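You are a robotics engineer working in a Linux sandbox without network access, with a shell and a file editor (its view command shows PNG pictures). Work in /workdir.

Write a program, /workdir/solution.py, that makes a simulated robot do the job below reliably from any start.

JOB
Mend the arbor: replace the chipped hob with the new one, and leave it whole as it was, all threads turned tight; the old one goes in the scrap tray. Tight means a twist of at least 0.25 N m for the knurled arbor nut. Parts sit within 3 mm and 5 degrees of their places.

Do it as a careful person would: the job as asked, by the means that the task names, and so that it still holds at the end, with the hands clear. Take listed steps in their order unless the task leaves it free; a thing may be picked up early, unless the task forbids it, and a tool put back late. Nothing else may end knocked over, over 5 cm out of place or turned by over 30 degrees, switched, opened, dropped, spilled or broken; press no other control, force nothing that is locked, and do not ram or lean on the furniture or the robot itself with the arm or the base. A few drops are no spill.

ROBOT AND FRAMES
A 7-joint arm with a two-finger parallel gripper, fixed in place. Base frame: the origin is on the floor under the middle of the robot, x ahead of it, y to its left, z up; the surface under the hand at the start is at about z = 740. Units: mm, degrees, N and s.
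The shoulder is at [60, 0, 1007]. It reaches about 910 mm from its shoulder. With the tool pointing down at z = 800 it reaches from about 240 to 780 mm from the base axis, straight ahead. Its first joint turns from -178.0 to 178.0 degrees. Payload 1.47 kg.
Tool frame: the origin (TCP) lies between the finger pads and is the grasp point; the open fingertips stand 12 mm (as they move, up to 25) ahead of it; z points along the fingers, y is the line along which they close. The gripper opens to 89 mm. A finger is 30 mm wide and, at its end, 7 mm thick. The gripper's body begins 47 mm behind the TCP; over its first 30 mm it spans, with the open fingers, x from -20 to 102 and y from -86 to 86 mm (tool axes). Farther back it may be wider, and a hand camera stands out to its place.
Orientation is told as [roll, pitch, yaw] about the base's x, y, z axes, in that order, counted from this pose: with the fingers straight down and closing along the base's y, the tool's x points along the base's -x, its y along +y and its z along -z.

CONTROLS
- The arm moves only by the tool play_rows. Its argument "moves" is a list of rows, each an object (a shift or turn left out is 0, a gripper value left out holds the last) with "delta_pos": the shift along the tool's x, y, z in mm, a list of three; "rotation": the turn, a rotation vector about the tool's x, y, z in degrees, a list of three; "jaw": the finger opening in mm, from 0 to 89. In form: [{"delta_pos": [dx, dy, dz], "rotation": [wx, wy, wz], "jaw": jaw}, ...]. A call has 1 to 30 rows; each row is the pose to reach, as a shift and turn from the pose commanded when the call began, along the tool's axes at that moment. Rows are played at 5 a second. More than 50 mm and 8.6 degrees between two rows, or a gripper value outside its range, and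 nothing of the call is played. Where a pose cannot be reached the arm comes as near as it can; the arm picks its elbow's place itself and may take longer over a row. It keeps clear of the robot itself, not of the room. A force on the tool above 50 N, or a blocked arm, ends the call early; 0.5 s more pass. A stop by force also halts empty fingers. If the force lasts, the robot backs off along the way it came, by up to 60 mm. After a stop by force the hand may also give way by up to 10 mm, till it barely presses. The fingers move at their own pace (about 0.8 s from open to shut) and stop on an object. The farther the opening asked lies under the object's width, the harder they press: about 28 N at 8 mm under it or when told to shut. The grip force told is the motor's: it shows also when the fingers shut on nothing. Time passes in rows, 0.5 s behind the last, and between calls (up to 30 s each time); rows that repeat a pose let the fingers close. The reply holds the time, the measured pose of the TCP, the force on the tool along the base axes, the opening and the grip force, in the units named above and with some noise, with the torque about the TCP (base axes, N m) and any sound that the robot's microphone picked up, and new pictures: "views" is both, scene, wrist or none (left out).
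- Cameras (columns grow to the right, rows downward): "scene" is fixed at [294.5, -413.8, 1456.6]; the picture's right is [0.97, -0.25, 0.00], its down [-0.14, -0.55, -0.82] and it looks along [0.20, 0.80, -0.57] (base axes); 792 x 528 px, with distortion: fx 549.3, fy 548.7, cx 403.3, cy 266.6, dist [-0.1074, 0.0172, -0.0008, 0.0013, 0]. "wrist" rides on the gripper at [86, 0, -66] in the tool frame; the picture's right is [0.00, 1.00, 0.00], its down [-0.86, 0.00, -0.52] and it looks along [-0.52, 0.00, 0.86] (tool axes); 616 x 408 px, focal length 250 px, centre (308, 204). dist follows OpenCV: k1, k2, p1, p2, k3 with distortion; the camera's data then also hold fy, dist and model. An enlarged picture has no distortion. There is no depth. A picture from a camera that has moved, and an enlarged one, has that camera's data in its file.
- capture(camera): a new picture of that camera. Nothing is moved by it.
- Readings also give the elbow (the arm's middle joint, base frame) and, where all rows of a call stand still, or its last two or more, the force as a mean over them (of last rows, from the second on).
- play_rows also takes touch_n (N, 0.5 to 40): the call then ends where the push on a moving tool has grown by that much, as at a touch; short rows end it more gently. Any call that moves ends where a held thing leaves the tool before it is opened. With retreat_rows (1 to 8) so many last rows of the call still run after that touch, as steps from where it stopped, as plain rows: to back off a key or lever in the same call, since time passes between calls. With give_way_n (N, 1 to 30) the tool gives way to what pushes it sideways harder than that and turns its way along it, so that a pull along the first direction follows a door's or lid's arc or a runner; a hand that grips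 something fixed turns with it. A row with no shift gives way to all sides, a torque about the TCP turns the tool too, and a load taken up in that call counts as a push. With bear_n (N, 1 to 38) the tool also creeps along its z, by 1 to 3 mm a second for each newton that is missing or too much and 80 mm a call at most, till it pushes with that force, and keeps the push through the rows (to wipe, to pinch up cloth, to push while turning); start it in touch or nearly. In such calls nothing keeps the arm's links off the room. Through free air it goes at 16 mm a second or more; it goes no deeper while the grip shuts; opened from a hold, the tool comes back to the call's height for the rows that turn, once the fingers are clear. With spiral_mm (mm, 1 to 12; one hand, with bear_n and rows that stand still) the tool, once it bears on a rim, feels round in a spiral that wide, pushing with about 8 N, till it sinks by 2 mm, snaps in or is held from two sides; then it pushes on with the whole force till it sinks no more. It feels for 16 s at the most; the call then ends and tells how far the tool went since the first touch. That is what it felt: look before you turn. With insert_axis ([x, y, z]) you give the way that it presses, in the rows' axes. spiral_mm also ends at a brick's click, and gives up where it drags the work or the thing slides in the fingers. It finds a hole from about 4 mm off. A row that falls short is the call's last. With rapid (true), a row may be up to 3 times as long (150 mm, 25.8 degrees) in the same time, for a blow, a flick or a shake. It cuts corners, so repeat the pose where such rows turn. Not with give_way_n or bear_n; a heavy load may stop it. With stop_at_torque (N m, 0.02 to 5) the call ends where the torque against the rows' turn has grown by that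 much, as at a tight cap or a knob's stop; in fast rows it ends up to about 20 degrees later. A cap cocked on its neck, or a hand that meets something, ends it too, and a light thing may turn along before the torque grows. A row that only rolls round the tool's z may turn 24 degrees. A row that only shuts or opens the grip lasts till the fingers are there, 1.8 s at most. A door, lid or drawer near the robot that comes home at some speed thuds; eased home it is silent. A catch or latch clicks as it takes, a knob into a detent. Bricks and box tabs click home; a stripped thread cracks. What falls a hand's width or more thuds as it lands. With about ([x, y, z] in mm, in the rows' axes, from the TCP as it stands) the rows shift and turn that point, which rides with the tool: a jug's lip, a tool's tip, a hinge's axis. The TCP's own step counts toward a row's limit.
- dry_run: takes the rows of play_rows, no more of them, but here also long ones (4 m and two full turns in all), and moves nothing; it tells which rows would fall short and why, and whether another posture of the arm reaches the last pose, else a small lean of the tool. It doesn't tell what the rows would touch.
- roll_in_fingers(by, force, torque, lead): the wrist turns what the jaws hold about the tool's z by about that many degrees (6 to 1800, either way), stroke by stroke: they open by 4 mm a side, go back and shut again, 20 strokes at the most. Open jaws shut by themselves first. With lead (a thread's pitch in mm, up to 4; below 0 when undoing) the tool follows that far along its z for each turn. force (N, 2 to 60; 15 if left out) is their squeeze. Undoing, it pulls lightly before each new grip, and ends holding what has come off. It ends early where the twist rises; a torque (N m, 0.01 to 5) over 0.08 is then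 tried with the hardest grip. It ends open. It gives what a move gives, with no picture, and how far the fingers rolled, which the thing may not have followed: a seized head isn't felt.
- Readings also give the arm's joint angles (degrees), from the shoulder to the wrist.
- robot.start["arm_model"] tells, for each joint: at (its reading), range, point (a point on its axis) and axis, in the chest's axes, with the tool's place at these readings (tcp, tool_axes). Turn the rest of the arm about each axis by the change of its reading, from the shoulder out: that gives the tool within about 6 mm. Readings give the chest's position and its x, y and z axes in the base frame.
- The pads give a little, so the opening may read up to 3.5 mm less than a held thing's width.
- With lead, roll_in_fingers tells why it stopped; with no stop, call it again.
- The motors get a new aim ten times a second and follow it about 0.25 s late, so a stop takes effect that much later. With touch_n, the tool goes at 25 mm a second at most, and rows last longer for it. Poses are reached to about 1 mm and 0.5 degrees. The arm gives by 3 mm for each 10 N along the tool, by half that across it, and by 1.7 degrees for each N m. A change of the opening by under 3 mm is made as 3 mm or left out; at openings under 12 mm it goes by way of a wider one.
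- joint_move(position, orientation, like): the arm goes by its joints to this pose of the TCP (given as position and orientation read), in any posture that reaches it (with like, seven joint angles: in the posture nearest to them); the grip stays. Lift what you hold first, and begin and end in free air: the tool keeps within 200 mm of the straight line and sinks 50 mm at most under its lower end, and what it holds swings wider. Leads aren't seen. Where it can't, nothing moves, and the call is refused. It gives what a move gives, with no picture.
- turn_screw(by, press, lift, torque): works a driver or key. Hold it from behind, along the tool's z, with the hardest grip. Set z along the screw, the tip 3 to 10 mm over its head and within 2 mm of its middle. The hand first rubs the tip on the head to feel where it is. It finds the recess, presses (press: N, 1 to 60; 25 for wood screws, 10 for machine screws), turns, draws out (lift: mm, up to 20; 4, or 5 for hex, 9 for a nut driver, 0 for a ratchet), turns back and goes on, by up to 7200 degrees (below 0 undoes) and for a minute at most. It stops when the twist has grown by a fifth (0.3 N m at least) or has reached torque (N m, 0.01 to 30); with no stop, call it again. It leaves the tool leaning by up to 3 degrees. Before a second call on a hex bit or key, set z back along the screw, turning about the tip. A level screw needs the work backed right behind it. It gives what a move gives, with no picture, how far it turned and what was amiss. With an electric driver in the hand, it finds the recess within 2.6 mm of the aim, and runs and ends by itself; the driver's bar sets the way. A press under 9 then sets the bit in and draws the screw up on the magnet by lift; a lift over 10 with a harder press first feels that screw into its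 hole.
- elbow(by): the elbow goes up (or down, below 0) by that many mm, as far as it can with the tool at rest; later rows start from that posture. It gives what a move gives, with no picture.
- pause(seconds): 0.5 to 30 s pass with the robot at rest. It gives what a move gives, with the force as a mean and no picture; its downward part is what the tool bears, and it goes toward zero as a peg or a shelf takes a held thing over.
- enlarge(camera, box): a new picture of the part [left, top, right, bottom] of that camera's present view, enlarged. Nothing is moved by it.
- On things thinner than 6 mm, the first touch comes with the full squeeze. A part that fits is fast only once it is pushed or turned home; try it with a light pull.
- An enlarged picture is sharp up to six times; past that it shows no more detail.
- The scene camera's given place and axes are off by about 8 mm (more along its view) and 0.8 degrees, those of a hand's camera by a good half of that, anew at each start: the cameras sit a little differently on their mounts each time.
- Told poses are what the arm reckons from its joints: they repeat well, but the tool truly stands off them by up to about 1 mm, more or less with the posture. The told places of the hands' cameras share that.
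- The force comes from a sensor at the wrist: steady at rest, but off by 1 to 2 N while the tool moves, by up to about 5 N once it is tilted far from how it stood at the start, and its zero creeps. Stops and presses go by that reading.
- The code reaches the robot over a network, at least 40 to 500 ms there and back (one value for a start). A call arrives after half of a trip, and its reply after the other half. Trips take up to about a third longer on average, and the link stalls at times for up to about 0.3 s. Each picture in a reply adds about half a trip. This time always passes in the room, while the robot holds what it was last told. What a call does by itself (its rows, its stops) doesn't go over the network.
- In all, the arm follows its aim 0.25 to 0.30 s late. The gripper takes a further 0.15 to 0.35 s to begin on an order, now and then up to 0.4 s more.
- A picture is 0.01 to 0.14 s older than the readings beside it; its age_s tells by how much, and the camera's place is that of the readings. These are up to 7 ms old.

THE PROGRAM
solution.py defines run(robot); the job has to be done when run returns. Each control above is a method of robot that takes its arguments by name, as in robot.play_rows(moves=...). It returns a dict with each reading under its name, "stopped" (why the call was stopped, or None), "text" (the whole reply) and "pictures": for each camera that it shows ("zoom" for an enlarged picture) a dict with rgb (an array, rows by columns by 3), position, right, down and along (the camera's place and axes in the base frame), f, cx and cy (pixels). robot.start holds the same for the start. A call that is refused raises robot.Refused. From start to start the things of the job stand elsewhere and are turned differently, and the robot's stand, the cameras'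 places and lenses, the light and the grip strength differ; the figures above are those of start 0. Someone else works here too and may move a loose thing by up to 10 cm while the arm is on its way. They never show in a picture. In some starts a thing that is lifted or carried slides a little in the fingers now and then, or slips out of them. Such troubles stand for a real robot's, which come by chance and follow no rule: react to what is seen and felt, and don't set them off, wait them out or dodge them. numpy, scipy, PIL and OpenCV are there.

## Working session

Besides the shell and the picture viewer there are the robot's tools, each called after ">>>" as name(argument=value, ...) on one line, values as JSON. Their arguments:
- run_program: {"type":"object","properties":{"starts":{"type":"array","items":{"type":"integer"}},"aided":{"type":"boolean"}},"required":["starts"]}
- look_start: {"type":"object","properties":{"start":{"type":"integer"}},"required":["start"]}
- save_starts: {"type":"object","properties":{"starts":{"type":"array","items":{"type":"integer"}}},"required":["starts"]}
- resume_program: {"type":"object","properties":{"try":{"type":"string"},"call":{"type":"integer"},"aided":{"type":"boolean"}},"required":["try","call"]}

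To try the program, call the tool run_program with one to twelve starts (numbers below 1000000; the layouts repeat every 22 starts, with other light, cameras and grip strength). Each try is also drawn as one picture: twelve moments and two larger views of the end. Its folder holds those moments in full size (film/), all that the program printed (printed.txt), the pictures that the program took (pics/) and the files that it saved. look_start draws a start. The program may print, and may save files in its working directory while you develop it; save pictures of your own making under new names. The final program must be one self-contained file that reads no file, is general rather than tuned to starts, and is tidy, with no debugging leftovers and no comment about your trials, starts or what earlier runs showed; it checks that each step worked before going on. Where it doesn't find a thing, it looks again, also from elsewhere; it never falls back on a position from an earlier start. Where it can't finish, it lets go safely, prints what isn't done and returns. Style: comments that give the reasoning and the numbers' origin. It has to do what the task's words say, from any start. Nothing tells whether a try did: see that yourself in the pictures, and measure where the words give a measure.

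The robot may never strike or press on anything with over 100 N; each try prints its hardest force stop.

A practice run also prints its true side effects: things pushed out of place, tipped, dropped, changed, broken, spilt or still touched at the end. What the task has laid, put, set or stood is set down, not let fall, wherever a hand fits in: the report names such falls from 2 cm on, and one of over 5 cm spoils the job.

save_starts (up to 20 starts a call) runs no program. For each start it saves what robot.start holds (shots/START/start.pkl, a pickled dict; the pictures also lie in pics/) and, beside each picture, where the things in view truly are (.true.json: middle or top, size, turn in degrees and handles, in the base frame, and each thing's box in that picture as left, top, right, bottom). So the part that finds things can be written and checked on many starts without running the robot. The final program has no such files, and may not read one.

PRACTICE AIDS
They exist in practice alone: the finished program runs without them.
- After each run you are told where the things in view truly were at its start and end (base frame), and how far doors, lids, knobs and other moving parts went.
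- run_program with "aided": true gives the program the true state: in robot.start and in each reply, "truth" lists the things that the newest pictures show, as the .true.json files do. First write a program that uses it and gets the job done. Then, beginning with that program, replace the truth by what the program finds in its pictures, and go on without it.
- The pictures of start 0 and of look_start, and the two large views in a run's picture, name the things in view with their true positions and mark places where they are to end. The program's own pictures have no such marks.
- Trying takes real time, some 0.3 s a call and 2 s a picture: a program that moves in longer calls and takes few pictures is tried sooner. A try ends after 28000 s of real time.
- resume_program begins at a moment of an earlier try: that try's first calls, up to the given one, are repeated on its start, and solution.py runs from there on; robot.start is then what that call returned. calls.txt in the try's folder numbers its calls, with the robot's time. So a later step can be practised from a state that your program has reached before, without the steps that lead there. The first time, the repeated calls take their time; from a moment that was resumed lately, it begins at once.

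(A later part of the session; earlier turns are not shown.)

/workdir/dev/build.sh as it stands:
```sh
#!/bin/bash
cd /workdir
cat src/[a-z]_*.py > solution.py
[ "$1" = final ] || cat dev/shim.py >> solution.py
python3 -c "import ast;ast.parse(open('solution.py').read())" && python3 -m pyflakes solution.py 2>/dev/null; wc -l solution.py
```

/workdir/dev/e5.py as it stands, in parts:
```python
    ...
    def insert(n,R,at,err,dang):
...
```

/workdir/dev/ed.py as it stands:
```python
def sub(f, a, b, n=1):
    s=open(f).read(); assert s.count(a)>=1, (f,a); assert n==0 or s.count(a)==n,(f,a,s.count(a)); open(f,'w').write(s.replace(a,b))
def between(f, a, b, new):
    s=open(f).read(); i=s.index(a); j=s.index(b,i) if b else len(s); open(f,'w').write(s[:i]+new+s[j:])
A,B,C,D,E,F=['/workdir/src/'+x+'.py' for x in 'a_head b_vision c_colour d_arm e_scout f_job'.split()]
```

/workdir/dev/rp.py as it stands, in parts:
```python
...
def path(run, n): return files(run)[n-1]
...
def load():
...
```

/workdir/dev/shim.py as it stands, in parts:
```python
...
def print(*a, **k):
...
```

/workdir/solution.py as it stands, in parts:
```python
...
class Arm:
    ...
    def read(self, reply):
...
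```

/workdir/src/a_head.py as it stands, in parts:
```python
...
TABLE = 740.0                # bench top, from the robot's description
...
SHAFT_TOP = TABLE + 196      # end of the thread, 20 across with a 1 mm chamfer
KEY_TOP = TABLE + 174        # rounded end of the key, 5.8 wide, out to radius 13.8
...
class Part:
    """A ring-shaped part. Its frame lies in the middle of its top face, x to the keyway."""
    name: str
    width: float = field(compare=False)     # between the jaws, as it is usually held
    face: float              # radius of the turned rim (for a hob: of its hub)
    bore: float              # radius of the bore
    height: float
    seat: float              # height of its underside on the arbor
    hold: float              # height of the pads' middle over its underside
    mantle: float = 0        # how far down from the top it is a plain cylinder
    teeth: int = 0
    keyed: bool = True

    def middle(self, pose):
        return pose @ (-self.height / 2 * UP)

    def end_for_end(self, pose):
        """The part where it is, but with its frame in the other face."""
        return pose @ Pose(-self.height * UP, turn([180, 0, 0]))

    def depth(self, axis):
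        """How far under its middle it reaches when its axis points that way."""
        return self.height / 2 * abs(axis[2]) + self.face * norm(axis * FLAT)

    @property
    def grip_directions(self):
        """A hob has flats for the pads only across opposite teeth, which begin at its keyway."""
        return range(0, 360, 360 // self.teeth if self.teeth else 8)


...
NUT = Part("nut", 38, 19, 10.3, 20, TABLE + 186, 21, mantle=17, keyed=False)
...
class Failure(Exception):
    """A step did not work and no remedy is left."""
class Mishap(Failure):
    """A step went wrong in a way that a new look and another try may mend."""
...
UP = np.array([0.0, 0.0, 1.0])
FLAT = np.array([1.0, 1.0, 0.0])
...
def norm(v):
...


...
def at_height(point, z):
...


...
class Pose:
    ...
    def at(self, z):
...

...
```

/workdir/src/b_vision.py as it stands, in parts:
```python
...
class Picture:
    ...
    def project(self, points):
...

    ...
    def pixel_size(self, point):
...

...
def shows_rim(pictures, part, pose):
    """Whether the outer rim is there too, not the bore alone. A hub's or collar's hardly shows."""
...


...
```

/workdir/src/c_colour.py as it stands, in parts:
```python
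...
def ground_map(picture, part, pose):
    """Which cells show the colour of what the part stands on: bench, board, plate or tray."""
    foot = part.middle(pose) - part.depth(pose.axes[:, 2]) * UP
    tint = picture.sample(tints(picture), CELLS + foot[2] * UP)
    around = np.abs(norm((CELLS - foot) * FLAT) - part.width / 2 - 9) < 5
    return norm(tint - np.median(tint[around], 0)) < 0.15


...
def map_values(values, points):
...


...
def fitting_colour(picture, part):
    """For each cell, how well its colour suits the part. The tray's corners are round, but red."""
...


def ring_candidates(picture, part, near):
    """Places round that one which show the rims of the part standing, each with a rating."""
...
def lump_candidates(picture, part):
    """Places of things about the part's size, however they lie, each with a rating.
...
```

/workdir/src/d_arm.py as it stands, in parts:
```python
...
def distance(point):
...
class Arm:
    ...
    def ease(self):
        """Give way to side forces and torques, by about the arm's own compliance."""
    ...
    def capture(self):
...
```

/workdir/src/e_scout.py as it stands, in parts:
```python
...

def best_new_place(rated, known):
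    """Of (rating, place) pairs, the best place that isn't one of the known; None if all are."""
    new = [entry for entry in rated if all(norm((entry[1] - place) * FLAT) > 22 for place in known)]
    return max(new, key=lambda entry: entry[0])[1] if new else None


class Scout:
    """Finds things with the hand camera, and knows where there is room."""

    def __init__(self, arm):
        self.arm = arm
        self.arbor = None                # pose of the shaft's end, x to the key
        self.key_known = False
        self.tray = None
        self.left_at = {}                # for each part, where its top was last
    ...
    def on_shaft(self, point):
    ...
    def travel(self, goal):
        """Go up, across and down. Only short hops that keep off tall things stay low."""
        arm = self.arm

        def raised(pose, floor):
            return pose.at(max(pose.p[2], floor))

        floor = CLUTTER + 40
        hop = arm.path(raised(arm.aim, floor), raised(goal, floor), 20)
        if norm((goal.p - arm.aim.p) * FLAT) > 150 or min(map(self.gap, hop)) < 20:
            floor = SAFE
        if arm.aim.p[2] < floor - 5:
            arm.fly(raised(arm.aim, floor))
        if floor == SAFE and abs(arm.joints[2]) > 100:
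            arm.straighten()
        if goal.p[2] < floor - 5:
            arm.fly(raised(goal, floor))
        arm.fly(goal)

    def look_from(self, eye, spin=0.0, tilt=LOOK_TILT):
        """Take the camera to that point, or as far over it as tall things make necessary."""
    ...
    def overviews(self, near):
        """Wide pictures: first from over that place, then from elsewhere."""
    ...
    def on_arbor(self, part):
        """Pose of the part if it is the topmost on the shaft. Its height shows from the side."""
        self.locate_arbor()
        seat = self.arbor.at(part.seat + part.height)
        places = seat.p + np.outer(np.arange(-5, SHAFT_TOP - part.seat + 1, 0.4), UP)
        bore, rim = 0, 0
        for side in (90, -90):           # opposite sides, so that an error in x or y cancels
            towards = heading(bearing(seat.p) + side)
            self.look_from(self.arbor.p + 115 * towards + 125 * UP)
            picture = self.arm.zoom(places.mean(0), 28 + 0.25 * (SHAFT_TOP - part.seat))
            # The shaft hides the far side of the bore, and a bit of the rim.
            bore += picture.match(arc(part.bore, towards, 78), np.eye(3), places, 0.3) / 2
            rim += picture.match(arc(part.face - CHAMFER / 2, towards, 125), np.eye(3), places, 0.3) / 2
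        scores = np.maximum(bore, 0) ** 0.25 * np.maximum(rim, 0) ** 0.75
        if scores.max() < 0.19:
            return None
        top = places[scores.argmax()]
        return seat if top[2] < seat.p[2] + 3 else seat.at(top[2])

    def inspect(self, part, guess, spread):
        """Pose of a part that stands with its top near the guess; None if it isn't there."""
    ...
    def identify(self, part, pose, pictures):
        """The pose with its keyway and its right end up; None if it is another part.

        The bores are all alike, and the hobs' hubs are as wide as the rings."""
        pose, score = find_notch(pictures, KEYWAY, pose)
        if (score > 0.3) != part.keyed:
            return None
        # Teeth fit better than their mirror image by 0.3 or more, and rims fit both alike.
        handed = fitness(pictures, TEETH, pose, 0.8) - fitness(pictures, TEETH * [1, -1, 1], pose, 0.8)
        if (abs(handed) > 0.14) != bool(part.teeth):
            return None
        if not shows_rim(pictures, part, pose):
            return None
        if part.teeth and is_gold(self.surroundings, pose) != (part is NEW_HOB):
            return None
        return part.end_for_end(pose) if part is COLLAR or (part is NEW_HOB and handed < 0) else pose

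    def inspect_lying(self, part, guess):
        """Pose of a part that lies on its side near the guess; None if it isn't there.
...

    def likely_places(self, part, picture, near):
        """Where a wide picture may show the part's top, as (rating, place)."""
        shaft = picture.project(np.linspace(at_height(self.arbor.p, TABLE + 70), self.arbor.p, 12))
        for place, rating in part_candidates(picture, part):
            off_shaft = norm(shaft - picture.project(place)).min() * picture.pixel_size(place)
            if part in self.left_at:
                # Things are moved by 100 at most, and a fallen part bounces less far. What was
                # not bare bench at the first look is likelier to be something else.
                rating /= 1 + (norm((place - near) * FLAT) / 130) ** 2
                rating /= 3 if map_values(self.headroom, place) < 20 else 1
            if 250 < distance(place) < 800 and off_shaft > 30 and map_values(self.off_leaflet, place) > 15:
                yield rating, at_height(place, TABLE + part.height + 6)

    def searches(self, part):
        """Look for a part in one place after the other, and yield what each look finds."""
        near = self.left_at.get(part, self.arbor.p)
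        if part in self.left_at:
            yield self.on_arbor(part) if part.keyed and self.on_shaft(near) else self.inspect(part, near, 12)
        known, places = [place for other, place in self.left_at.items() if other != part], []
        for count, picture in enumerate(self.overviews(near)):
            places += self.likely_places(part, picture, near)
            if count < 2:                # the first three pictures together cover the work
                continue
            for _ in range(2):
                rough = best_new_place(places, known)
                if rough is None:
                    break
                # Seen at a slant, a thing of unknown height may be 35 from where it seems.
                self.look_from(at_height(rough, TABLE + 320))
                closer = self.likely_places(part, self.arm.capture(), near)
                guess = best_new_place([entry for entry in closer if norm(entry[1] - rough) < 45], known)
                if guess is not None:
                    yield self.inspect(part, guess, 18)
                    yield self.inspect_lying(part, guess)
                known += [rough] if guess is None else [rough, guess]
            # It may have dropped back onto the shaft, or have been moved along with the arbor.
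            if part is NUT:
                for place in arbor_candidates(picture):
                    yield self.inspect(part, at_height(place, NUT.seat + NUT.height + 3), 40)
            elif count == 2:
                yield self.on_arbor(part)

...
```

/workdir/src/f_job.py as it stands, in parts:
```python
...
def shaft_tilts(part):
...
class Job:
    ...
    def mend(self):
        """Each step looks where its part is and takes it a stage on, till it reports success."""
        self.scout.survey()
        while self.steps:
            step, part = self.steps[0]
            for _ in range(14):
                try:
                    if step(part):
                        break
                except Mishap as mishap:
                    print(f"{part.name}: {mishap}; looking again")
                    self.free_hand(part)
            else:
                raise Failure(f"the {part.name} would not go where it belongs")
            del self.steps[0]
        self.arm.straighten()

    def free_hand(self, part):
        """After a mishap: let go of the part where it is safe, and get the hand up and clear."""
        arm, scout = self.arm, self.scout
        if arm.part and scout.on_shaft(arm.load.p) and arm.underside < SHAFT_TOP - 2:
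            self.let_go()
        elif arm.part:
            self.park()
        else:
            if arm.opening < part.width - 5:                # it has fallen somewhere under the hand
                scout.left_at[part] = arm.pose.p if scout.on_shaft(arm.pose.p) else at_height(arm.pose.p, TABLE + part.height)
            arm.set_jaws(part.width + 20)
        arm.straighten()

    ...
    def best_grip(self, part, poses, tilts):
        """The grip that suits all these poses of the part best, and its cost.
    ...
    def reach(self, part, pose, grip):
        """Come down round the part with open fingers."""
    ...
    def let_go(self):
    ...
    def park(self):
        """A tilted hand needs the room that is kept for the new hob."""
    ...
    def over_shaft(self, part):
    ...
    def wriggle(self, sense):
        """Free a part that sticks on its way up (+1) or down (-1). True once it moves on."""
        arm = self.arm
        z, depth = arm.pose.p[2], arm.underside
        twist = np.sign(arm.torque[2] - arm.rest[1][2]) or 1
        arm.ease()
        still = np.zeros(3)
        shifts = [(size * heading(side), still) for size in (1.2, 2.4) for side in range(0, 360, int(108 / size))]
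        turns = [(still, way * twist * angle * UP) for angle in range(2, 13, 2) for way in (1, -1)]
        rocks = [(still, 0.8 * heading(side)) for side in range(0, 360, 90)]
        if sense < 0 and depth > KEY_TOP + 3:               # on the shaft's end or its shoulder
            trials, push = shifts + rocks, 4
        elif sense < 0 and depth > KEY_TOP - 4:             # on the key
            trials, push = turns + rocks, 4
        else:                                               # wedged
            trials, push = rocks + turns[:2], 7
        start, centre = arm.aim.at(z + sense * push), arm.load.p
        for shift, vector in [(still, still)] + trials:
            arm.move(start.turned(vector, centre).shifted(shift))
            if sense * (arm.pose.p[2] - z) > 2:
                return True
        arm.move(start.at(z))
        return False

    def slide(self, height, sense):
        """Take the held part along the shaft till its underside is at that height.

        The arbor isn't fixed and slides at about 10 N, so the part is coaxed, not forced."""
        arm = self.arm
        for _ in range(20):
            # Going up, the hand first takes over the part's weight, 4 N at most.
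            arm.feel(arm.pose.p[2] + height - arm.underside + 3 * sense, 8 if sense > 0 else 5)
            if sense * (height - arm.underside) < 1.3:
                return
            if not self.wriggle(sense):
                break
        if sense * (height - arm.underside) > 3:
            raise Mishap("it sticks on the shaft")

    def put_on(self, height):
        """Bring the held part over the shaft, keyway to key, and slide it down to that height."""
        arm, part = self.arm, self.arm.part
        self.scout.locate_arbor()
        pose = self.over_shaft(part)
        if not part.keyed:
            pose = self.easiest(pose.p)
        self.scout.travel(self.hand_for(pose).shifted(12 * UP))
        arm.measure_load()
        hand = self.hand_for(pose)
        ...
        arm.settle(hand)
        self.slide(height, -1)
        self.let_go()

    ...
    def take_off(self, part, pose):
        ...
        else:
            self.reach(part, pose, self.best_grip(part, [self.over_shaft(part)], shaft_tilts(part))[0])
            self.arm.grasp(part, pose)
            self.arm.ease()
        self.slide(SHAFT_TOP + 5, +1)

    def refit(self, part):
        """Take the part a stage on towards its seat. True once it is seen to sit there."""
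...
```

```bash
cd /workdir/dev; python3 - <<'E'
from ed import *
between(E,'def best_new_place(','class Scout','''def best_untried(rated, tried):
    """Of (rating, place) pairs, the two best places that weren't tried; they then count as tried."""
    before = len(tried)
    for _, place in sorted(rated, key=lambda entry: -entry[0]):
        if len(tried) < before + 2 and all(norm((place - other) * FLAT) > 22 for other in tried):
            tried.append(place)
    return tried[before:]


''')
between(E,'    def likely_places(','            # It may have dropped back','''    def weighed(self, part, picture, candidates):
        """A picture's candidates in the light of what else is known, as (rating, place of the top)."""
        shaft = picture.project(np.linspace(at_height(self.arbor.p, TABLE + 70), self.arbor.p, 12))
        colour = fitting_colour(picture, part)
        for place, rating in candidates:
            rating *= map_values(colour, place)
            for other, top in self.left_at.items():
                away = norm((place - top) * FLAT)
                if other == part:
                    # Things are moved by 100 at most, and a fallen part bounces about as far.
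                    # What was not bare bench at the first look is likelier to be something else.
                    rating /= (1 + (away / 130) ** 2) * (3 if map_values(self.headroom, place) < 20 else 1)
                elif away < 22:
                    rating /= 5          # probably the other part, unless that was knocked aside
            off_shaft = norm(shaft - picture.project(place)).min() * picture.pixel_size(place)
            if 250 < distance(place) < 800 and off_shaft > 30 and map_values(self.off_leaflet, place) > 15:
                yield rating, at_height(place, TABLE + part.height + 6)

    def lumps_near(self, part, rough):
        """Seen at a slant, a thing of unknown height may be 35 from where it seems: look closer."""
        self.look_from(at_height(rough, TABLE + 320))
        picture = self.arm.capture()
        return [entry for entry in self.weighed(part, picture, lump_candidates(picture, part)) if norm(entry[1] - rough) < 55]

    def searches(self, part):
        """Look for a part in one place after the other, and yield what each look finds."""
        near = self.left_at.get(part, self.arbor.p)
        if part in self.left_at:
            yield self.on_arbor(part) if part.keyed and self.on_shaft(near) else self.inspect(part, near, 12)
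        rings, lumps, rings_tried, lumps_tried, inspected = [], [], [], [], []
        for count, picture in enumerate(self.overviews(near)):
            rings += self.weighed(part, picture, ring_candidates(picture, part, near))
            lumps += self.weighed(part, picture, lump_candidates(picture, part))
            for guess in best_untried(rings, rings_tried):
                yield self.inspect(part, guess, 18)
            for rough in best_untried(lumps, lumps_tried) if count else []:
                for guess in best_untried(self.lumps_near(part, rough), inspected):
                    yield self.inspect(part, guess, 18)
                    yield self.inspect_lying(part, guess)
''')
sub(E,'''            elif count == 2:
''','''            elif count == 1 and not self.on_shaft(self.left_at[NUT]):
''')
sub(E,'''        if scores.max() < 0.19:
            return None
        top = places[scores.argmax()]
        return seat if top[2] < seat.p[2] + 3 else seat.at(top[2])
''','''        seen = seat.at(places[scores.argmax(), 2]) if scores.max() > 0.19 else None
        if seen and seen.p[2] < seat.p[2] + 3:
            return seat
        # Hung on the key's end it leans, which only a view from above can make out.
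        return self.inspect(part, at_height(seat.p, KEY_TOP + part.height), 8) or seen
''')
sub(E,'''        if not shows_rim(pictures, part, pose):
            return None
''','''        if not shows_rim(pictures, part, pose):
            return None
        if part.foot(pose)[2] < TABLE - 3:                  # a shorter ring of the same width
            return None
''')
sub(A,'''    @property
    def grip_directions''','''    def foot(self, pose):
        return self.middle(pose) - self.depth(pose.axes[:, 2]) * UP

    @property
    def grip_directions''')
sub(C,'''foot = part.middle(pose) - part.depth(pose.axes[:, 2]) * UP''','''foot = part.foot(pose)''')
sub(E,'''abs(arm.joints[2]) > 100:''','''max(abs(arm.joints[2]), abs(arm.joints[4])) > 100:      # rolled over''')
between(F,'''            for _ in range(14):''','''            else:
                raise Failure(f"the {part.name} would''','''            troubled = False
            for _ in range(14):
                try:
                    if troubled:
                        self.free_hand(part)
                    troubled = False
                    if step(part):
                        break
                except Mishap as mishap:
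                    print(f"{part.name}: {mishap}; looking again")
                    troubled = True
''')
sub(F,'''arm.underside < SHAFT_TOP - 2:
            self.let_go()
        elif arm.part:
            self.park()
''','''arm.underside < SHAFT_TOP - 2:
            # Let go high over its seat, it might come loose and fall.
            if arm.underside > part.seat + 15 and self.slide(SHAFT_TOP + 5, +1):
                self.park()
            else:
                self.let_go()
        elif arm.part:
            self.park()
''')
sub(F,'''trials, push = shifts + rocks, 4''','''trials, push = shifts + turns + rocks, 4''')
sub(F,'''trials, push = turns + rocks, 4''','''trials, push = turns + shifts[:4] + rocks, 4''')
sub(F,'''        """Take the held part along the shaft till its underside is at that height.
''','''        """Take the held part along the shaft till its underside is at that height. False if it sticks.
''')
sub(F,'''                return
            if not self.wriggle(sense):
                break
        if sense * (height - arm.underside) > 3:
            raise Mishap("it sticks on the shaft")
''','''                break
            if not self.wriggle(sense):
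                break
        return sense * (height - arm.underside) < 3
''')
sub(F,'''            if sense * (height - arm.underside) < 1.3:
                break
            if not self.wriggle(sense):
''','''            if sense * (height - arm.underside) < 1.3 or not self.wriggle(sense):
''')
sub(F,'''        self.slide(height, -1)
''','''        if not self.slide(height, -1):
            raise Mishap("it sticks on its way down the shaft")
''')
sub(F,'''            self.arm.ease()
        self.slide(SHAFT_TOP + 5, +1)
''','''            self.arm.ease()
        if not self.slide(SHAFT_TOP + 5, +1):
            raise Mishap("it sticks on its way up the shaft")
''')
sub(F,'''            self.reach(part, pose, self.best_grip(part, [self.over_shaft(part)], shaft_tilts(part))[0])''','''            lifted = pose.at(self.over_shaft(part).p[2])
            self.reach(part, pose, self.best_grip(part, [lifted], shaft_tilts(part))[0])''')
E
cd ..; cat > /tmp/t5.py <<'E'
import sys; sys.path.insert(0,'dev')
import rp, numpy as np,time
S=rp.load()
for run,ks,part,p in (('017_start18',(56,59,60,61),S.NEW_HOB,[401,289,0]),('017_start24',(86,87,89),S.BUSH,[88,-596,0])):
  for k in ks:
    pic=rp.pic(S,run,k); col=S.fitting_colour(pic,part); t=time.time()
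    for c in (S.ring_candidates(pic,part,np.array(p)),S.lump_candidates(pic,part)):
        c=sorted([(s*S.map_values(col,q),q) for q,s in c],key=lambda e:-e[0])
        print(k,len(c),[(round(float(s),3),q[:2].astype(int).tolist()) for s,q in c[:5]],round(time.time()-t,1))
E
python3 /tmp/t5.py; grep -h "lean [0-9]*\.[0-9] err" runs/01[3-7]*/log.txt | grep inspect | grep -v "lean 0.0" | cut -c1-150
```

```text
56 14 [(0.281, [389, 370]), (0.142, [413, 44]), (0.043, [416, 107]), (0.041, [389, 421]), (0.034, [440, 32])] 0.5
56 6 [(0.238, [392, 360]), (0.027, [396, 444]), (0.009, [308, 372]), (0.006, [468, 340]), (0.004, [568, 200])] 0.5
59 26 [(0.186, [387, 373]), (0.161, [384, 430]), (0.16, [414, 52]), (0.121, [407, 83]), (0.023, [561, 10])] 0.5
59 18 [(0.215, [384, 368]), (0.198, [416, 56]), (0.032, [552, 20]), (0.028, [572, 204]), (0.024, [300, 380])] 0.5
60 29 [(0.152, [387, 376]), (0.135, [389, 433]), (0.047, [386, 355]), (0.022, [561, 10]), (0.017, [306, 377])] 0.5
60 14 [(0.238, [392, 376]), (0.028, [564, 204]), (0.026, [304, 384]), (0.018, [872, 120]), (0.017, [604, 76])] 0.5
61 23 [(0.228, [387, 373]), (0.162, [420, 56]), (0.13, [384, 430]), (0.116, [407, 83]), (0.023, [300, 374])] 0.5
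61 18 [(0.237, [384, 368]), (0.217, [416, 56]), (0.031, [552, 20]), (0.028, [572, 204]), (0.024, [300, 380])] 0.5
86 4 [(0.319, [140, -596]), (0.145, [151, -551]), (0.097, [371, -389]), (0.094, [307, -345])] 0.5
86 15 [(0.371, [396, -568]), (0.338, [152, -552]), (0.323, [436, -572]), (0.254, [244, -712]), (0.156, [492, -696])] 0.5
87 8 [(0.319, [140, -597]), (0.167, [-173, -327]), (0.135, [-149, -347]), (0.092, [145, -540]), (0.082, [382, -402])] 0.5
87 17 [(0.415, [404, -556]), (0.258, [244, -720]), (0.245, [144, -580]), (0.195, [588, -728]), (0.172, [444, -760])] 0.5
89 2 [(0.534, [140, -599]), (0.083, [-57, -362])] 0.5
89 6 [(0.398, [412, -564]), (0.259, [240, -708]), (0.247, [148, -544]), (0.061, [284, -572]), (0.029, [160, -704])] 0.5
* inspect new hob [324. 490. 786.] p[315.  489.8 781.4] lean 6.5 err[-2.  -1.1 -1.5] yaw2.5 tilt 13
* inspect new hob [ 522. -220.  786.] p[ 516.8 -212.5  784.8] lean 30.9 err[0.2 1.4 0.6] yaw-0.8 tilt 31
* inspect nut [348.7 352.5 757.9] p[340.5 343.5 737.7] lean 35.1 err[  1.3 -10.5 -29.5] yaw128.1 tilt 90
* inspect new hob [484.1 183.9 779.8] p[475.5 177.7 739.7] lean 180.0 err[-7.5 -5.3 -8.3] yaw5.1 tilt 148
* inspect medium ring [376.3 276.2 755.8] p[376.4 275.9 756.1] lean 4.3 err[1.8 0.5 0.1] yaw0.8 tilt 0
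* inspect nut [343.6 452.5 759.9] p[343.7 454.8 752. ] lean 34.0 err[ -1.    4.1 -15.3] yaw123.1 tilt 90
* inspect medium ring [444.1 -15.8 755.8] p[444.1 -15.4 756.1] lean 4.0 err[-0.3  0.6  0.1] yaw0.8 tilt 0
* inspect new hob [444. 304. 786.] p[438.3 298.4 782.9] lean 13.1 err[ 0.1 -1.   0.4] yaw1.6 tilt 13
* inspect new hob [448. 304. 786.] p[438.5 298.4 782.7] lean 11.8 err[ 0.  -1.4  0.1] yaw-1.1 tilt 13
* inspect new hob [ 492. -188.  786.] p[ 487.8 -188.9  740. ] lean 180.0 err[-0.2  0.1 -0. ] yaw-0.4 tilt 180
* inspect new hob [640.  64. 786.] p[637.5  62.6 740.1] lean 180.0 err[0.5 0.6 0.1] yaw-0.3 tilt 180
* inspect new hob [656.5  64.6 780.8] p[644.9  64.4 779.6] lean 5.6 err[ 2.7 -0.4 -0.3] yaw0.9 tilt 0
* inspect new hob [148. 428. 786.] p[148.2 428.1 739.5] lean 180.0 err[ -28.8 -161.9  -12.5] yaw-146.1 tilt 0
* inspect nut [416. 368. 766.] p[417.8 366.5 740.1] lean 180.0 err[ 0.8 -0.5  0.1] yaw-170.4 tilt 180
* inspect new hob [444. 304. 786.] p[438.7 298.4 782.7] lean 13.1 err[ 0.4 -0.9  0.2] yaw-0.7 tilt 13
* inspect medium ring [484.8  39.9 755.7] p[484.6  39.7 755.4] lean 4.7 err[ 0.1 -0.9 -0.6] yaw-0.0 tilt 180
* inspect medium ring [ 520.2 -219.9  755.6] p[ 520.1 -219.9  755.7] lean 4.5 err[ 0.5 -0.4 -0.3] yaw1.5 tilt 0
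```

```bash
cd /workdir; dev/build.sh; python3 -c "import ast;ast.parse(open('solution.py').read())"
```

```text
1639 solution.py
```

>>> run_program(starts=[18,24,28,29,30,31,32,33,34,35,36,37], aided=true)

```text
start 18: the program ran to its end; ended at 703 s after 480 calls; force stops 0; side effects: none; picture: runs/018_start18/film.png
truly, at the start (base frame, mm): milling arbor middle [569.0, 208.0, 838.0], turned -73.0 degrees; short spacing ring middle [569.0, 208.0, 812.0], turned -163.0 degrees; hob middle [622.0, 393.0, 772.0], turned -72.0 degrees; long spacing ring middle [569.0, 208.0, 869.0], turned -163.0 degrees; running bush middle [569.0, 208.0, 895.0], turned -163.0 degrees; medium spacing ring middle [569.0, 208.0, 918.0], turned -163.0 degrees; knurled arbor nut middle [569.0, 208.0, 936.0], turned -73.0 degrees; chipped hob middle [569.0, 208.0, 838.0], turned -163.0 degrees; scrap tray top [568.0, 0.0, 744.0], turned -82.0 degrees
truly, at the end (base frame, mm): milling arbor middle [569.0, 208.0, 838.0], turned -73.0 degrees; short spacing ring middle [569.0, 208.0, 812.0], turned -163.0 degrees; hob middle [569.0, 208.0, 838.0], turned -164.0 degrees; long spacing ring middle [569.0, 208.0, 869.0], turned -164.0 degrees; running bush middle [569.0, 208.0, 895.0], turned -164.0 degrees; medium spacing ring middle [569.0, 208.0, 918.0], turned -164.0 degrees; knurled arbor nut middle [569.0, 208.0, 936.0], turned -128.0 degrees; chipped hob middle [568.0, 6.0, 764.0], turned -180.0 degrees; scrap tray top [568.0, 0.0, 744.0], turned -82.0 degrees; urethane spring middle [414.0, 63.0, 770.0], turned -104.0 degrees; scrap tray middle [568.0, 0.0, 755.0], turned -82.0 degrees; arbor parts board middle [577.0, 474.0, 746.0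], turned -79.0 degrees
bush: it slipped out of the fingers; looking again
The arbor is whole again with the new hob, and the old one is in the scrap tray.

start 24: the program ran to its end; ended at 781 s after 452 calls; force stops 0; side effects: none; picture: runs/018_start24/film.png
truly, at the start (base frame, mm): milling arbor middle [379.0, -574.0, 838.0], turned -140.0 degrees; short spacing ring middle [379.0, -574.0, 812.0], turned 130.0 degrees; hob middle [308.0, -418.0, 760.0], turned -166.0 degrees; long spacing ring middle [379.0, -574.0, 869.0], turned 130.0 degrees; running bush middle [379.0, -574.0, 895.0], turned 130.0 degrees; medium spacing ring middle [379.0, -574.0, 918.0], turned 130.0 degrees; knurled arbor nut middle [379.0, -574.0, 936.0], turned -140.0 degrees; chipped hob middle [379.0, -574.0, 838.0], turned 130.0 degrees; scrap tray top [241.0, -726.0, 744.0], turned -150.0 degrees; urethane spring middle [144.0, -550.0, 770.0], turned -143.0 degrees
truly, at the end (base frame, mm): milling arbor middle [379.0, -574.0, 838.0], turned -140.0 degrees; short spacing ring middle [379.0, -574.0, 812.0], turned 130.0 degrees; hob middle [379.0, -574.0, 838.0], turned 129.0 degrees; long spacing ring middle [379.0, -574.0, 869.0], turned 128.0 degrees; running bush middle [379.0, -574.0, 895.0], turned 128.0 degrees; medium spacing ring middle [379.0, -574.0, 918.0], turned 129.0 degrees; knurled arbor nut middle [379.0, -574.0, 936.0], turned -171.0 degrees; chipped hob middle [244.0, -717.0, 764.0], turned 108.0 degrees; scrap tray top [241.0, -726.0, 744.0], turned -150.0 degrees; urethane spring middle [144.0, -550.0, 770.0], turned -143.0 degrees; arbor parts board middle [534.0, -310.0, 746.0], turned -140.0 degrees
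The arbor is whole again with the new hob, and the old one is in the scrap tray.

start 28: the program ran to its end; ended at 757 s after 502 calls; force stops 0; side effects: none; picture: runs/018_start28/film.png
truly, at the start (base frame, mm): milling arbor middle [533.0, 406.0, 838.0], turned -21.0 degrees; short spacing ring middle [533.0, 406.0, 812.0], turned -111.0 degrees; hob middle [234.0, 444.0, 760.0], turned 40.0 degrees; long spacing ring middle [533.0, 406.0, 869.0], turned -111.0 degrees; running bush middle [533.0, 406.0, 895.0], turned -111.0 degrees; medium spacing ring middle [533.0, 406.0, 918.0], turned -111.0 degrees; knurled arbor nut middle [533.0, 406.0, 936.0], turned -21.0 degrees; chipped hob middle [533.0, 406.0, 838.0], turned -111.0 degrees; scrap tray top [669.0, 225.0, 744.0], turned -55.0 degrees
truly, at the end (base frame, mm): milling arbor middle [533.0, 406.0, 838.0], turned -21.0 degrees; short spacing ring middle [533.0, 406.0, 812.0], turned -109.0 degrees; hob middle [533.0, 406.0, 838.0], turned -111.0 degrees; long spacing ring middle [533.0, 406.0, 869.0], turned -111.0 degrees; running bush middle [533.0, 406.0, 895.0], turned -111.0 degrees; medium spacing ring middle [533.0, 406.0, 918.0], turned -109.0 degrees; knurled arbor nut middle [533.0, 406.0, 936.0], turned -87.0 degrees; chipped hob middle [656.0, 219.0, 764.0], turned -126.0 degrees; scrap tray top [669.0, 225.0, 744.0], turned -55.0 degrees; urethane spring middle [480.0, 198.0, 770.0], turned -64.0 degrees; arbor parts board middle [347.0, 610.0, 746.0], turned -67.0 degrees; scrap tray middle [669.0, 225.0, 755.0], turned -55.0 degrees
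medium ring: it slipped out of the fingers; looking again
new hob: it sticks on its way down the shaft; looking again
The arbor is whole again with the new hob, and the old one is in the scrap tray.

start 29: the program ran to its end; ended at 1061 s after 720 calls; force stops 0; side effects: none; picture: runs/018_start29/film.png
truly, at the start (base frame, mm): milling arbor middle [398.0, 374.0, 838.0], turned -70.0 degrees; short spacing ring middle [398.0, 374.0, 812.0], turned -160.0 degrees; hob middle [366.0, 600.0, 772.0], turned 113.0 degrees; long spacing ring middle [398.0, 374.0, 869.0], turned -160.0 degrees; running bush middle [398.0, 374.0, 895.0], turned -160.0 degrees; medium spacing ring middle [398.0, 374.0, 918.0], turned -160.0 degrees; knurled arbor nut middle [398.0, 374.0, 936.0], turned -70.0 degrees; chipped hob middle [398.0, 374.0, 838.0], turned -160.0 degrees; scrap tray top [681.0, 364.0, 744.0], turned -32.0 degrees
truly, at the end (base frame, mm): milling arbor middle [398.0, 374.0, 838.0], turned -70.0 degrees; short spacing ring middle [398.0, 374.0, 812.0], turned -159.0 degrees; hob middle [398.0, 374.0, 838.0], turned -162.0 degrees; long spacing ring middle [398.0, 374.0, 869.0], turned -161.0 degrees; running bush middle [398.0, 374.0, 895.0], turned -159.0 degrees; medium spacing ring middle [398.0, 374.0, 918.0], turned -159.0 degrees; knurled arbor nut middle [398.0, 374.0, 936.0], turned -159.0 degrees; chipped hob middle [678.0, 371.0, 764.0], turned 174.0 degrees; scrap tray top [686.0, 370.0, 744.0], turned -29.0 degrees; urethane spring middle [494.0, 252.0, 770.0], turned -58.0 degrees; arbor parts board middle [333.0, 643.0, 746.0], turned -43.0 degrees
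nut: it slipped out of the fingers; looking again
bush: it slipped out of the fingers; looking again
The arbor is whole again with the new hob, and the old one is in the scrap tray.

start 30: the program ran to its end; ended at 748 s after 453 calls; force stops 0; side effects: none; picture: runs/018_start30/film.png
truly, at the start (base frame, mm): milling arbor middle [631.0, 274.0, 838.0], turned -79.0 degrees; short spacing ring middle [631.0, 274.0, 812.0], turned -169.0 degrees; hob middle [488.0, 474.0, 772.0], turned -167.0 degrees; long spacing ring middle [631.0, 274.0, 869.0], turned -169.0 degrees; running bush middle [631.0, 274.0, 895.0], turned -169.0 degrees; medium spacing ring middle [631.0, 274.0, 918.0], turned -169.0 degrees; knurled arbor nut middle [631.0, 274.0, 936.0], turned -79.0 degrees; chipped hob middle [631.0, 274.0, 838.0], turned -169.0 degrees; scrap tray top [652.0, 74.0, 744.0], turned -91.0 degrees
truly, at the end (base frame, mm): milling arbor middle [631.0, 274.0, 838.0], turned -79.0 degrees; short spacing ring middle [631.0, 273.0, 812.0], turned -169.0 degrees; hob middle [631.0, 274.0, 838.0], turned -170.0 degrees; long spacing ring middle [631.0, 274.0, 869.0], turned -170.0 degrees; running bush middle [631.0, 274.0, 895.0], turned -170.0 degrees; medium spacing ring middle [631.0, 274.0, 918.0], turned -168.0 degrees; knurled arbor nut middle [631.0, 274.0, 936.0], turned -136.0 degrees; chipped hob middle [655.0, 80.0, 764.0], turned -174.0 degrees; scrap tray top [652.0, 74.0, 744.0], turned -91.0 degrees; urethane spring middle [475.0, 123.0, 770.0], turned -97.0 degrees; scrap tray middle [652.0, 74.0, 755.0], turned -91.0 degrees
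The arbor is whole again with the new hob, and the old one is in the scrap tray.

start 31: the program ran to its end; ended at 760 s after 514 calls; force stops 0; side effects: none; picture: runs/018_start31/film.png
truly, at the start (base frame, mm): milling arbor middle [355.0, 372.0, 838.0], turned -77.0 degrees; short spacing ring middle [355.0, 372.0, 812.0], turned -167.0 degrees; hob middle [379.0, 645.0, 772.0], turned 86.0 degrees; long spacing ring middle [355.0, 372.0, 869.0], turned -167.0 degrees; running bush middle [355.0, 372.0, 895.0], turned -167.0 degrees; medium spacing ring middle [355.0, 372.0, 918.0], turned -167.0 degrees; knurled arbor nut middle [355.0, 372.0, 936.0], turned -77.0 degrees; chipped hob middle [355.0, 372.0, 838.0], turned -167.0 degrees; scrap tray top [624.0, 318.0, 744.0], turned -46.0 degrees; urethane spring middle [460.0, 277.0, 770.0], turned -63.0 degrees
truly, at the end (base frame, mm): milling arbor middle [355.0, 372.0, 838.0], turned -77.0 degrees; short spacing ring middle [355.0, 372.0, 812.0], turned -167.0 degrees; hob middle [355.0, 372.0, 838.0], turned -169.0 degrees; long spacing ring middle [355.0, 372.0, 869.0], turned -168.0 degrees; running bush middle [355.0, 371.0, 895.0], turned -169.0 degrees; medium spacing ring middle [355.0, 371.0, 918.0], turned -168.0 degrees; knurled arbor nut middle [355.0, 372.0, 936.0], turned -133.0 degrees; chipped hob middle [622.0, 316.0, 764.0], turned 173.0 degrees; scrap tray top [624.0, 318.0, 744.0], turned -46.0 degrees; urethane spring middle [460.0, 277.0, 770.0], turned -63.0 degrees; arbor parts board middle [321.0, 685.0, 746.0], turned -49.0 degrees
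truly, parts that move: brown postal box left side turns from 90 (shut) to 0 (open) degrees: 0 at the start, 0 to 0 on the way, 0 at the end; brown postal box left front ear turns from 90 (shut) to 0 (open) degrees: 0 at the start, 0 to 0 on the way, 0 at the end
medium ring: the fingers missed it; looking again
The arbor is whole again with the new hob, and the old one is in the scrap tray.

start 32: the program ran to its end; ended at 2058 s after 1142 calls; force stops 0; side effects: none; picture: runs/018_start32/film.png
truly, at the start (base frame, mm): milling arbor middle [609.0, 66.0, 838.0], turned -95.0 degrees; short spacing ring middle [609.0, 66.0, 812.0], turned 175.0 degrees; hob middle [654.0, 380.0, 772.0], turned 118.0 degrees; long spacing ring middle [609.0, 66.0, 869.0], turned 175.0 degrees; running bush middle [609.0, 66.0, 895.0], turned 175.0 degrees; medium spacing ring middle [609.0, 66.0, 918.0], turned 175.0 degrees; knurled arbor nut middle [609.0, 66.0, 936.0], turned -95.0 degrees; chipped hob middle [609.0, 66.0, 838.0], turned 175.0 degrees; scrap tray top [702.0, -142.0, 744.0], turned -83.0 degrees; urethane spring middle [516.0, -84.0, 770.0], turned -108.0 degrees
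truly, at the end (base frame, mm): milling arbor middle [609.0, 66.0, 838.0], turned -95.0 degrees; short spacing ring middle [609.0, 66.0, 812.0], turned 175.0 degrees; hob middle [654.0, 380.0, 772.0], turned 118.0 degrees; long spacing ring middle [609.0, 66.0, 869.0], turned 175.0 degrees; running bush middle [609.0, 66.0, 895.0], turned 175.0 degrees; medium spacing ring middle [609.0, 66.0, 918.0], turned 175.0 degrees; knurled arbor nut middle [617.0, -141.0, 758.0], turned -42.0 degrees; chipped hob middle [609.0, 66.0, 838.0], turned 175.0 degrees; scrap tray top [703.0, -142.0, 744.0], turned -83.0 degrees; urethane spring middle [516.0, -90.0, 770.0], turned -116.0 degrees; scrap tray middle [703.0, -142.0, 755.0], turned -83.0 degrees
truly, parts that move: brown postal box left front ear turns from 90 (shut) to 0 (open) degrees: 0 at the start, 0 to 0 on the way, 0 at the end; brown postal box left side turns from 90 (shut) to 0 (open) degrees: 0 at the start, 0 to 0 on the way, 0 at the end; brown postal box left lid wing turns from 90 (shut) to 0 (open) degrees: 0 at the start, 0 to 0 on the way, 0 at the end; brown postal box left back ear turns from 90 (shut) to 0 (open) degrees: 0 at the start, 0 to 0 on the way, 0 at the end
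nut: it slipped out of the fingers; looking again
nut: the arm fell short; looking again
nut: something is in the fingers' way; looking again
nut: something is in the fingers' way; looking again
nut: something is in the fingers' way; looking again
nut: something is in the fingers' way; looking again
nut: something is in the fingers' way; looking again
nut: something is in the fingers' way; looking again
nut: something is in the fingers' way; looking again
nut: something is in the fingers' way; looking again
nut: something is in the fingers' way; looking again
nut: something is in the fingers' way; looking again
nut: something is in the fingers' way; looking again
nut: something is in the fingers' way; looking again
Stopped: the nut would not go where it belongs.
Not done: remove the nut, remove the medium ring, remove the bush, remove the long ring, remove the chipped hob, refit the new hob, refit the long ring, refit the bush, refit the medium ring, refit the nut

start 33: the program ran to its end; ended at 748 s after 464 calls; force stops 0; side effects: none; picture: runs/018_start33/film.png
truly, at the start (base frame, mm): milling arbor middle [523.0, 416.0, 838.0], turned -15.0 degrees; short spacing ring middle [523.0, 416.0, 812.0], turned -105.0 degrees; hob middle [319.0, 551.0, 772.0], turned 171.0 degrees; long spacing ring middle [523.0, 416.0, 869.0], turned -105.0 degrees; running bush middle [523.0, 416.0, 895.0], turned -105.0 degrees; medium spacing ring middle [523.0, 416.0, 918.0], turned -105.0 degrees; knurled arbor nut middle [523.0, 416.0, 936.0], turned -15.0 degrees; chipped hob middle [523.0, 416.0, 838.0], turned -105.0 degrees; scrap tray top [704.0, 289.0, 744.0], turned -48.0 degrees
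truly, at the end (base frame, mm): milling arbor middle [523.0, 416.0, 838.0], turned -15.0 degrees; short spacing ring middle [523.0, 416.0, 812.0], turned -105.0 degrees; hob middle [523.0, 416.0, 838.0], turned -105.0 degrees; long spacing ring middle [523.0, 416.0, 869.0], turned -105.0 degrees; running bush middle [523.0, 416.0, 895.0], turned -104.0 degrees; medium spacing ring middle [523.0, 416.0, 918.0], turned -103.0 degrees; knurled arbor nut middle [523.0, 416.0, 936.0], turned -76.0 degrees; chipped hob middle [701.0, 293.0, 764.0], turned -120.0 degrees; scrap tray top [704.0, 289.0, 744.0], turned -48.0 degrees; urethane spring middle [516.0, 212.0, 770.0], turned -62.0 degrees; arbor parts board middle [369.0, 616.0, 746.0], turned -45.0 degrees
The arbor is whole again with the new hob, and the old one is in the scrap tray.

start 34: the program ran to its end; ended at 809 s after 477 calls; force stops 0; side effects: none; picture: runs/018_start34/film.png
truly, at the start (base frame, mm): milling arbor middle [541.0, 239.0, 838.0], turned -105.0 degrees; short spacing ring middle [541.0, 238.0, 812.0], turned 165.0 degrees; hob middle [580.0, 504.0, 772.0], turned -145.0 degrees; long spacing ring middle [541.0, 239.0, 869.0], turned 165.0 degrees; running bush middle [541.0, 239.0, 895.0], turned 165.0 degrees; medium spacing ring middle [541.0, 239.0, 918.0], turned 165.0 degrees; knurled arbor nut middle [541.0, 239.0, 936.0], turned -105.0 degrees; chipped hob middle [541.0, 239.0, 838.0], turned 165.0 degrees; scrap tray top [572.0, 2.0, 744.0], turned -97.0 degrees
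truly, at the end (base frame, mm): milling arbor middle [541.0, 238.0, 838.0], turned -105.0 degrees; short spacing ring middle [541.0, 238.0, 812.0], turned 165.0 degrees; hob middle [541.0, 238.0, 838.0], turned 164.0 degrees; long spacing ring middle [541.0, 238.0, 869.0], turned 164.0 degrees; running bush middle [541.0, 238.0, 895.0], turned 164.0 degrees; medium spacing ring middle [541.0, 238.0, 918.0], turned 164.0 degrees; knurled arbor nut middle [541.0, 238.0, 936.0], turned -165.0 degrees; chipped hob middle [572.0, 8.0, 764.0], turned 144.0 degrees; scrap tray top [572.0, 2.0, 744.0], turned -97.0 degrees; urethane spring middle [434.0, 103.0, 770.0], turned -105.0 degrees; scrap tray middle [572.0, 2.0, 755.0], turned -97.0 degrees; arbor parts board middle [623.0, 462.0, 746.0], turned -92.0 degrees
truly, parts that move: brown postal box left side turns from 90 (shut) to 0 (open) degrees: 0 at the start, 0 to 0 on the way, 0 at the end; brown postal box left back ear turns from 90 (shut) to 0 (open) degrees: 0 at the start, 0 to 0 on the way, 0 at the end; brown postal box left front ear turns from 90 (shut) to 0 (open) degrees: 0 at the start, 0 to 0 on the way, 0 at the end; brown postal box left lid wing turns from 90 (shut) to 0 (open) degrees: 0 at the start, 0 to 0 on the way, 0 at the end
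The arbor is whole again with the new hob, and the old one is in the scrap tray.

start 35: the program ran to its end; ended at 679 s after 466 calls; force stops 0; side effects: none; picture: runs/018_start35/film.png
truly, at the start (base frame, mm): milling arbor middle [534.0, 43.0, 838.0], turned -85.0 degrees; short spacing ring middle [535.0, 43.0, 812.0], turned -175.0 degrees; hob middle [482.0, 206.0, 772.0], turned 76.0 degrees; long spacing ring middle [535.0, 43.0, 869.0], turned -175.0 degrees; running bush middle [535.0, 43.0, 895.0], turned -175.0 degrees; medium spacing ring middle [535.0, 43.0, 918.0], turned -175.0 degrees; knurled arbor nut middle [534.0, 43.0, 936.0], turned -85.0 degrees; chipped hob middle [534.0, 43.0, 838.0], turned -175.0 degrees; scrap tray top [616.0, -140.0, 744.0], turned -73.0 degrees
truly, at the end (base frame, mm): milling arbor middle [534.0, 43.0, 838.0], turned -85.0 degrees; short spacing ring middle [535.0, 43.0, 812.0], turned -175.0 degrees; hob middle [535.0, 43.0, 838.0], turned -176.0 degrees; long spacing ring middle [535.0, 43.0, 869.0], turned -176.0 degrees; running bush middle [535.0, 43.0, 895.0], turned -176.0 degrees; medium spacing ring middle [535.0, 43.0, 918.0], turned -176.0 degrees; knurled arbor nut middle [534.0, 43.0, 936.0], turned -149.0 degrees; chipped hob middle [615.0, -134.0, 764.0], turned 173.0 degrees; scrap tray top [616.0, -140.0, 744.0], turned -73.0 degrees; urethane spring middle [449.0, -119.0, 770.0], turned -97.0 degrees; arbor parts board middle [582.0, 300.0, 746.0], turned -91.0 degrees; scrap tray middle [616.0, -140.0, 755.0], turned -73.0 degrees; arbor leaflet middle [880.0, 52.0, 873.0], turned -82.0 degrees
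truly, parts that move: brown postal box left back ear turns from 90 (shut) to 0 (open) degrees: 0 at the start, 0 to 0 on the way, 0 at the end; brown postal box left side turns from 90 (shut) to 0 (open) degrees: 0 at the start, 0 to 0 on the way, 0 at the end; brown postal box left lid wing turns from 90 (shut) to 0 (open) degrees: 0 at the start, 0 to 0 on the way, 0 at the end
long ring: it slipped out of the fingers; looking again
The arbor is whole again with the new hob, and the old one is in the scrap tray.

start 36: the program ran to its end; ended at 819 s after 465 calls; force stops 0; side effects: none; picture: runs/018_start36/film.png
truly, at the start (base frame, mm): milling arbor middle [460.0, 448.0, 838.0], turned -109.0 degrees; short spacing ring middle [460.0, 448.0, 812.0], turned 161.0 degrees; hob middle [303.0, 589.0, 772.0], turned -75.0 degrees; long spacing ring middle [460.0, 448.0, 869.0], turned 161.0 degrees; running bush middle [460.0, 448.0, 895.0], turned 161.0 degrees; medium spacing ring middle [460.0, 448.0, 918.0], turned 161.0 degrees; knurled arbor nut middle [460.0, 448.0, 936.0], turned -109.0 degrees; chipped hob middle [460.0, 448.0, 838.0], turned 161.0 degrees; scrap tray top [730.0, 359.0, 744.0], turned -52.0 degrees
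truly, at the end (base frame, mm): milling arbor middle [460.0, 448.0, 838.0], turned -109.0 degrees; short spacing ring middle [460.0, 448.0, 812.0], turned 163.0 degrees; hob middle [460.0, 448.0, 838.0], turned 161.0 degrees; long spacing ring middle [460.0, 448.0, 869.0], turned 162.0 degrees; running bush middle [460.0, 448.0, 895.0], turned 162.0 degrees; medium spacing ring middle [460.0, 448.0, 918.0], turned 163.0 degrees; knurled arbor nut middle [460.0, 448.0, 936.0], turned -160.0 degrees; chipped hob middle [724.0, 358.0, 764.0], turned 133.0 degrees; scrap tray top [730.0, 359.0, 744.0], turned -52.0 degrees; urethane spring middle [540.0, 308.0, 770.0], turned -59.0 degrees
truly, parts that move: brown postal box left side turns from 90 (shut) to 0 (open) degrees: 0 at the start, 0 to 0 on the way, 0 at the end; brown postal box left front ear turns from 90 (shut) to 0 (open) degrees: 0 at the start, 0 to 0 on the way, 0 at the end
new hob: it sticks on its way down the shaft; looking again
The arbor is whole again with the new hob, and the old one is in the scrap tray.

start 37: the program ran to its end; ended at 728 s after 495 calls; force stops 0; side effects: none; picture: runs/018_start37/film.png
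truly, at the start (base frame, mm): milling arbor middle [401.0, -378.0, 838.0], turned -178.0 degrees; short spacing ring middle [401.0, -378.0, 812.0], turned 92.0 degrees; hob middle [524.0, -221.0, 767.0], turned 44.0 degrees; long spacing ring middle [401.0, -378.0, 869.0], turned 92.0 degrees; running bush middle [401.0, -378.0, 895.0], turned 92.0 degrees; medium spacing ring middle [401.0, -378.0, 918.0], turned 92.0 degrees; knurled arbor nut middle [401.0, -378.0, 936.0], turned -178.0 degrees; chipped hob middle [401.0, -378.0, 838.0], turned 92.0 degrees; scrap tray top [342.0, -655.0, 744.0], turned -123.0 degrees; urethane spring middle [297.0, -488.0, 770.0], turned -143.0 degrees
truly, at the end (base frame, mm): milling arbor middle [401.0, -378.0, 838.0], turned -178.0 degrees; short spacing ring middle [401.0, -378.0, 812.0], turned 92.0 degrees; hob middle [401.0, -378.0, 838.0], turned 92.0 degrees; long spacing ring middle [401.0, -378.0, 869.0], turned 92.0 degrees; running bush middle [401.0, -378.0, 895.0], turned 93.0 degrees; medium spacing ring middle [401.0, -378.0, 918.0], turned 92.0 degrees; knurled arbor nut middle [401.0, -378.0, 936.0], turned 137.0 degrees; chipped hob middle [340.0, -653.0, 764.0], turned 79.0 degrees; scrap tray top [342.0, -655.0, 744.0], turned -123.0 degrees; urethane spring middle [297.0, -488.0, 770.0], turned -143.0 degrees; arbor parts board middle [685.0, -277.0, 746.0], turned -135.0 degrees
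The arbor is whole again with the new hob, and the old one is in the scrap tray.
```

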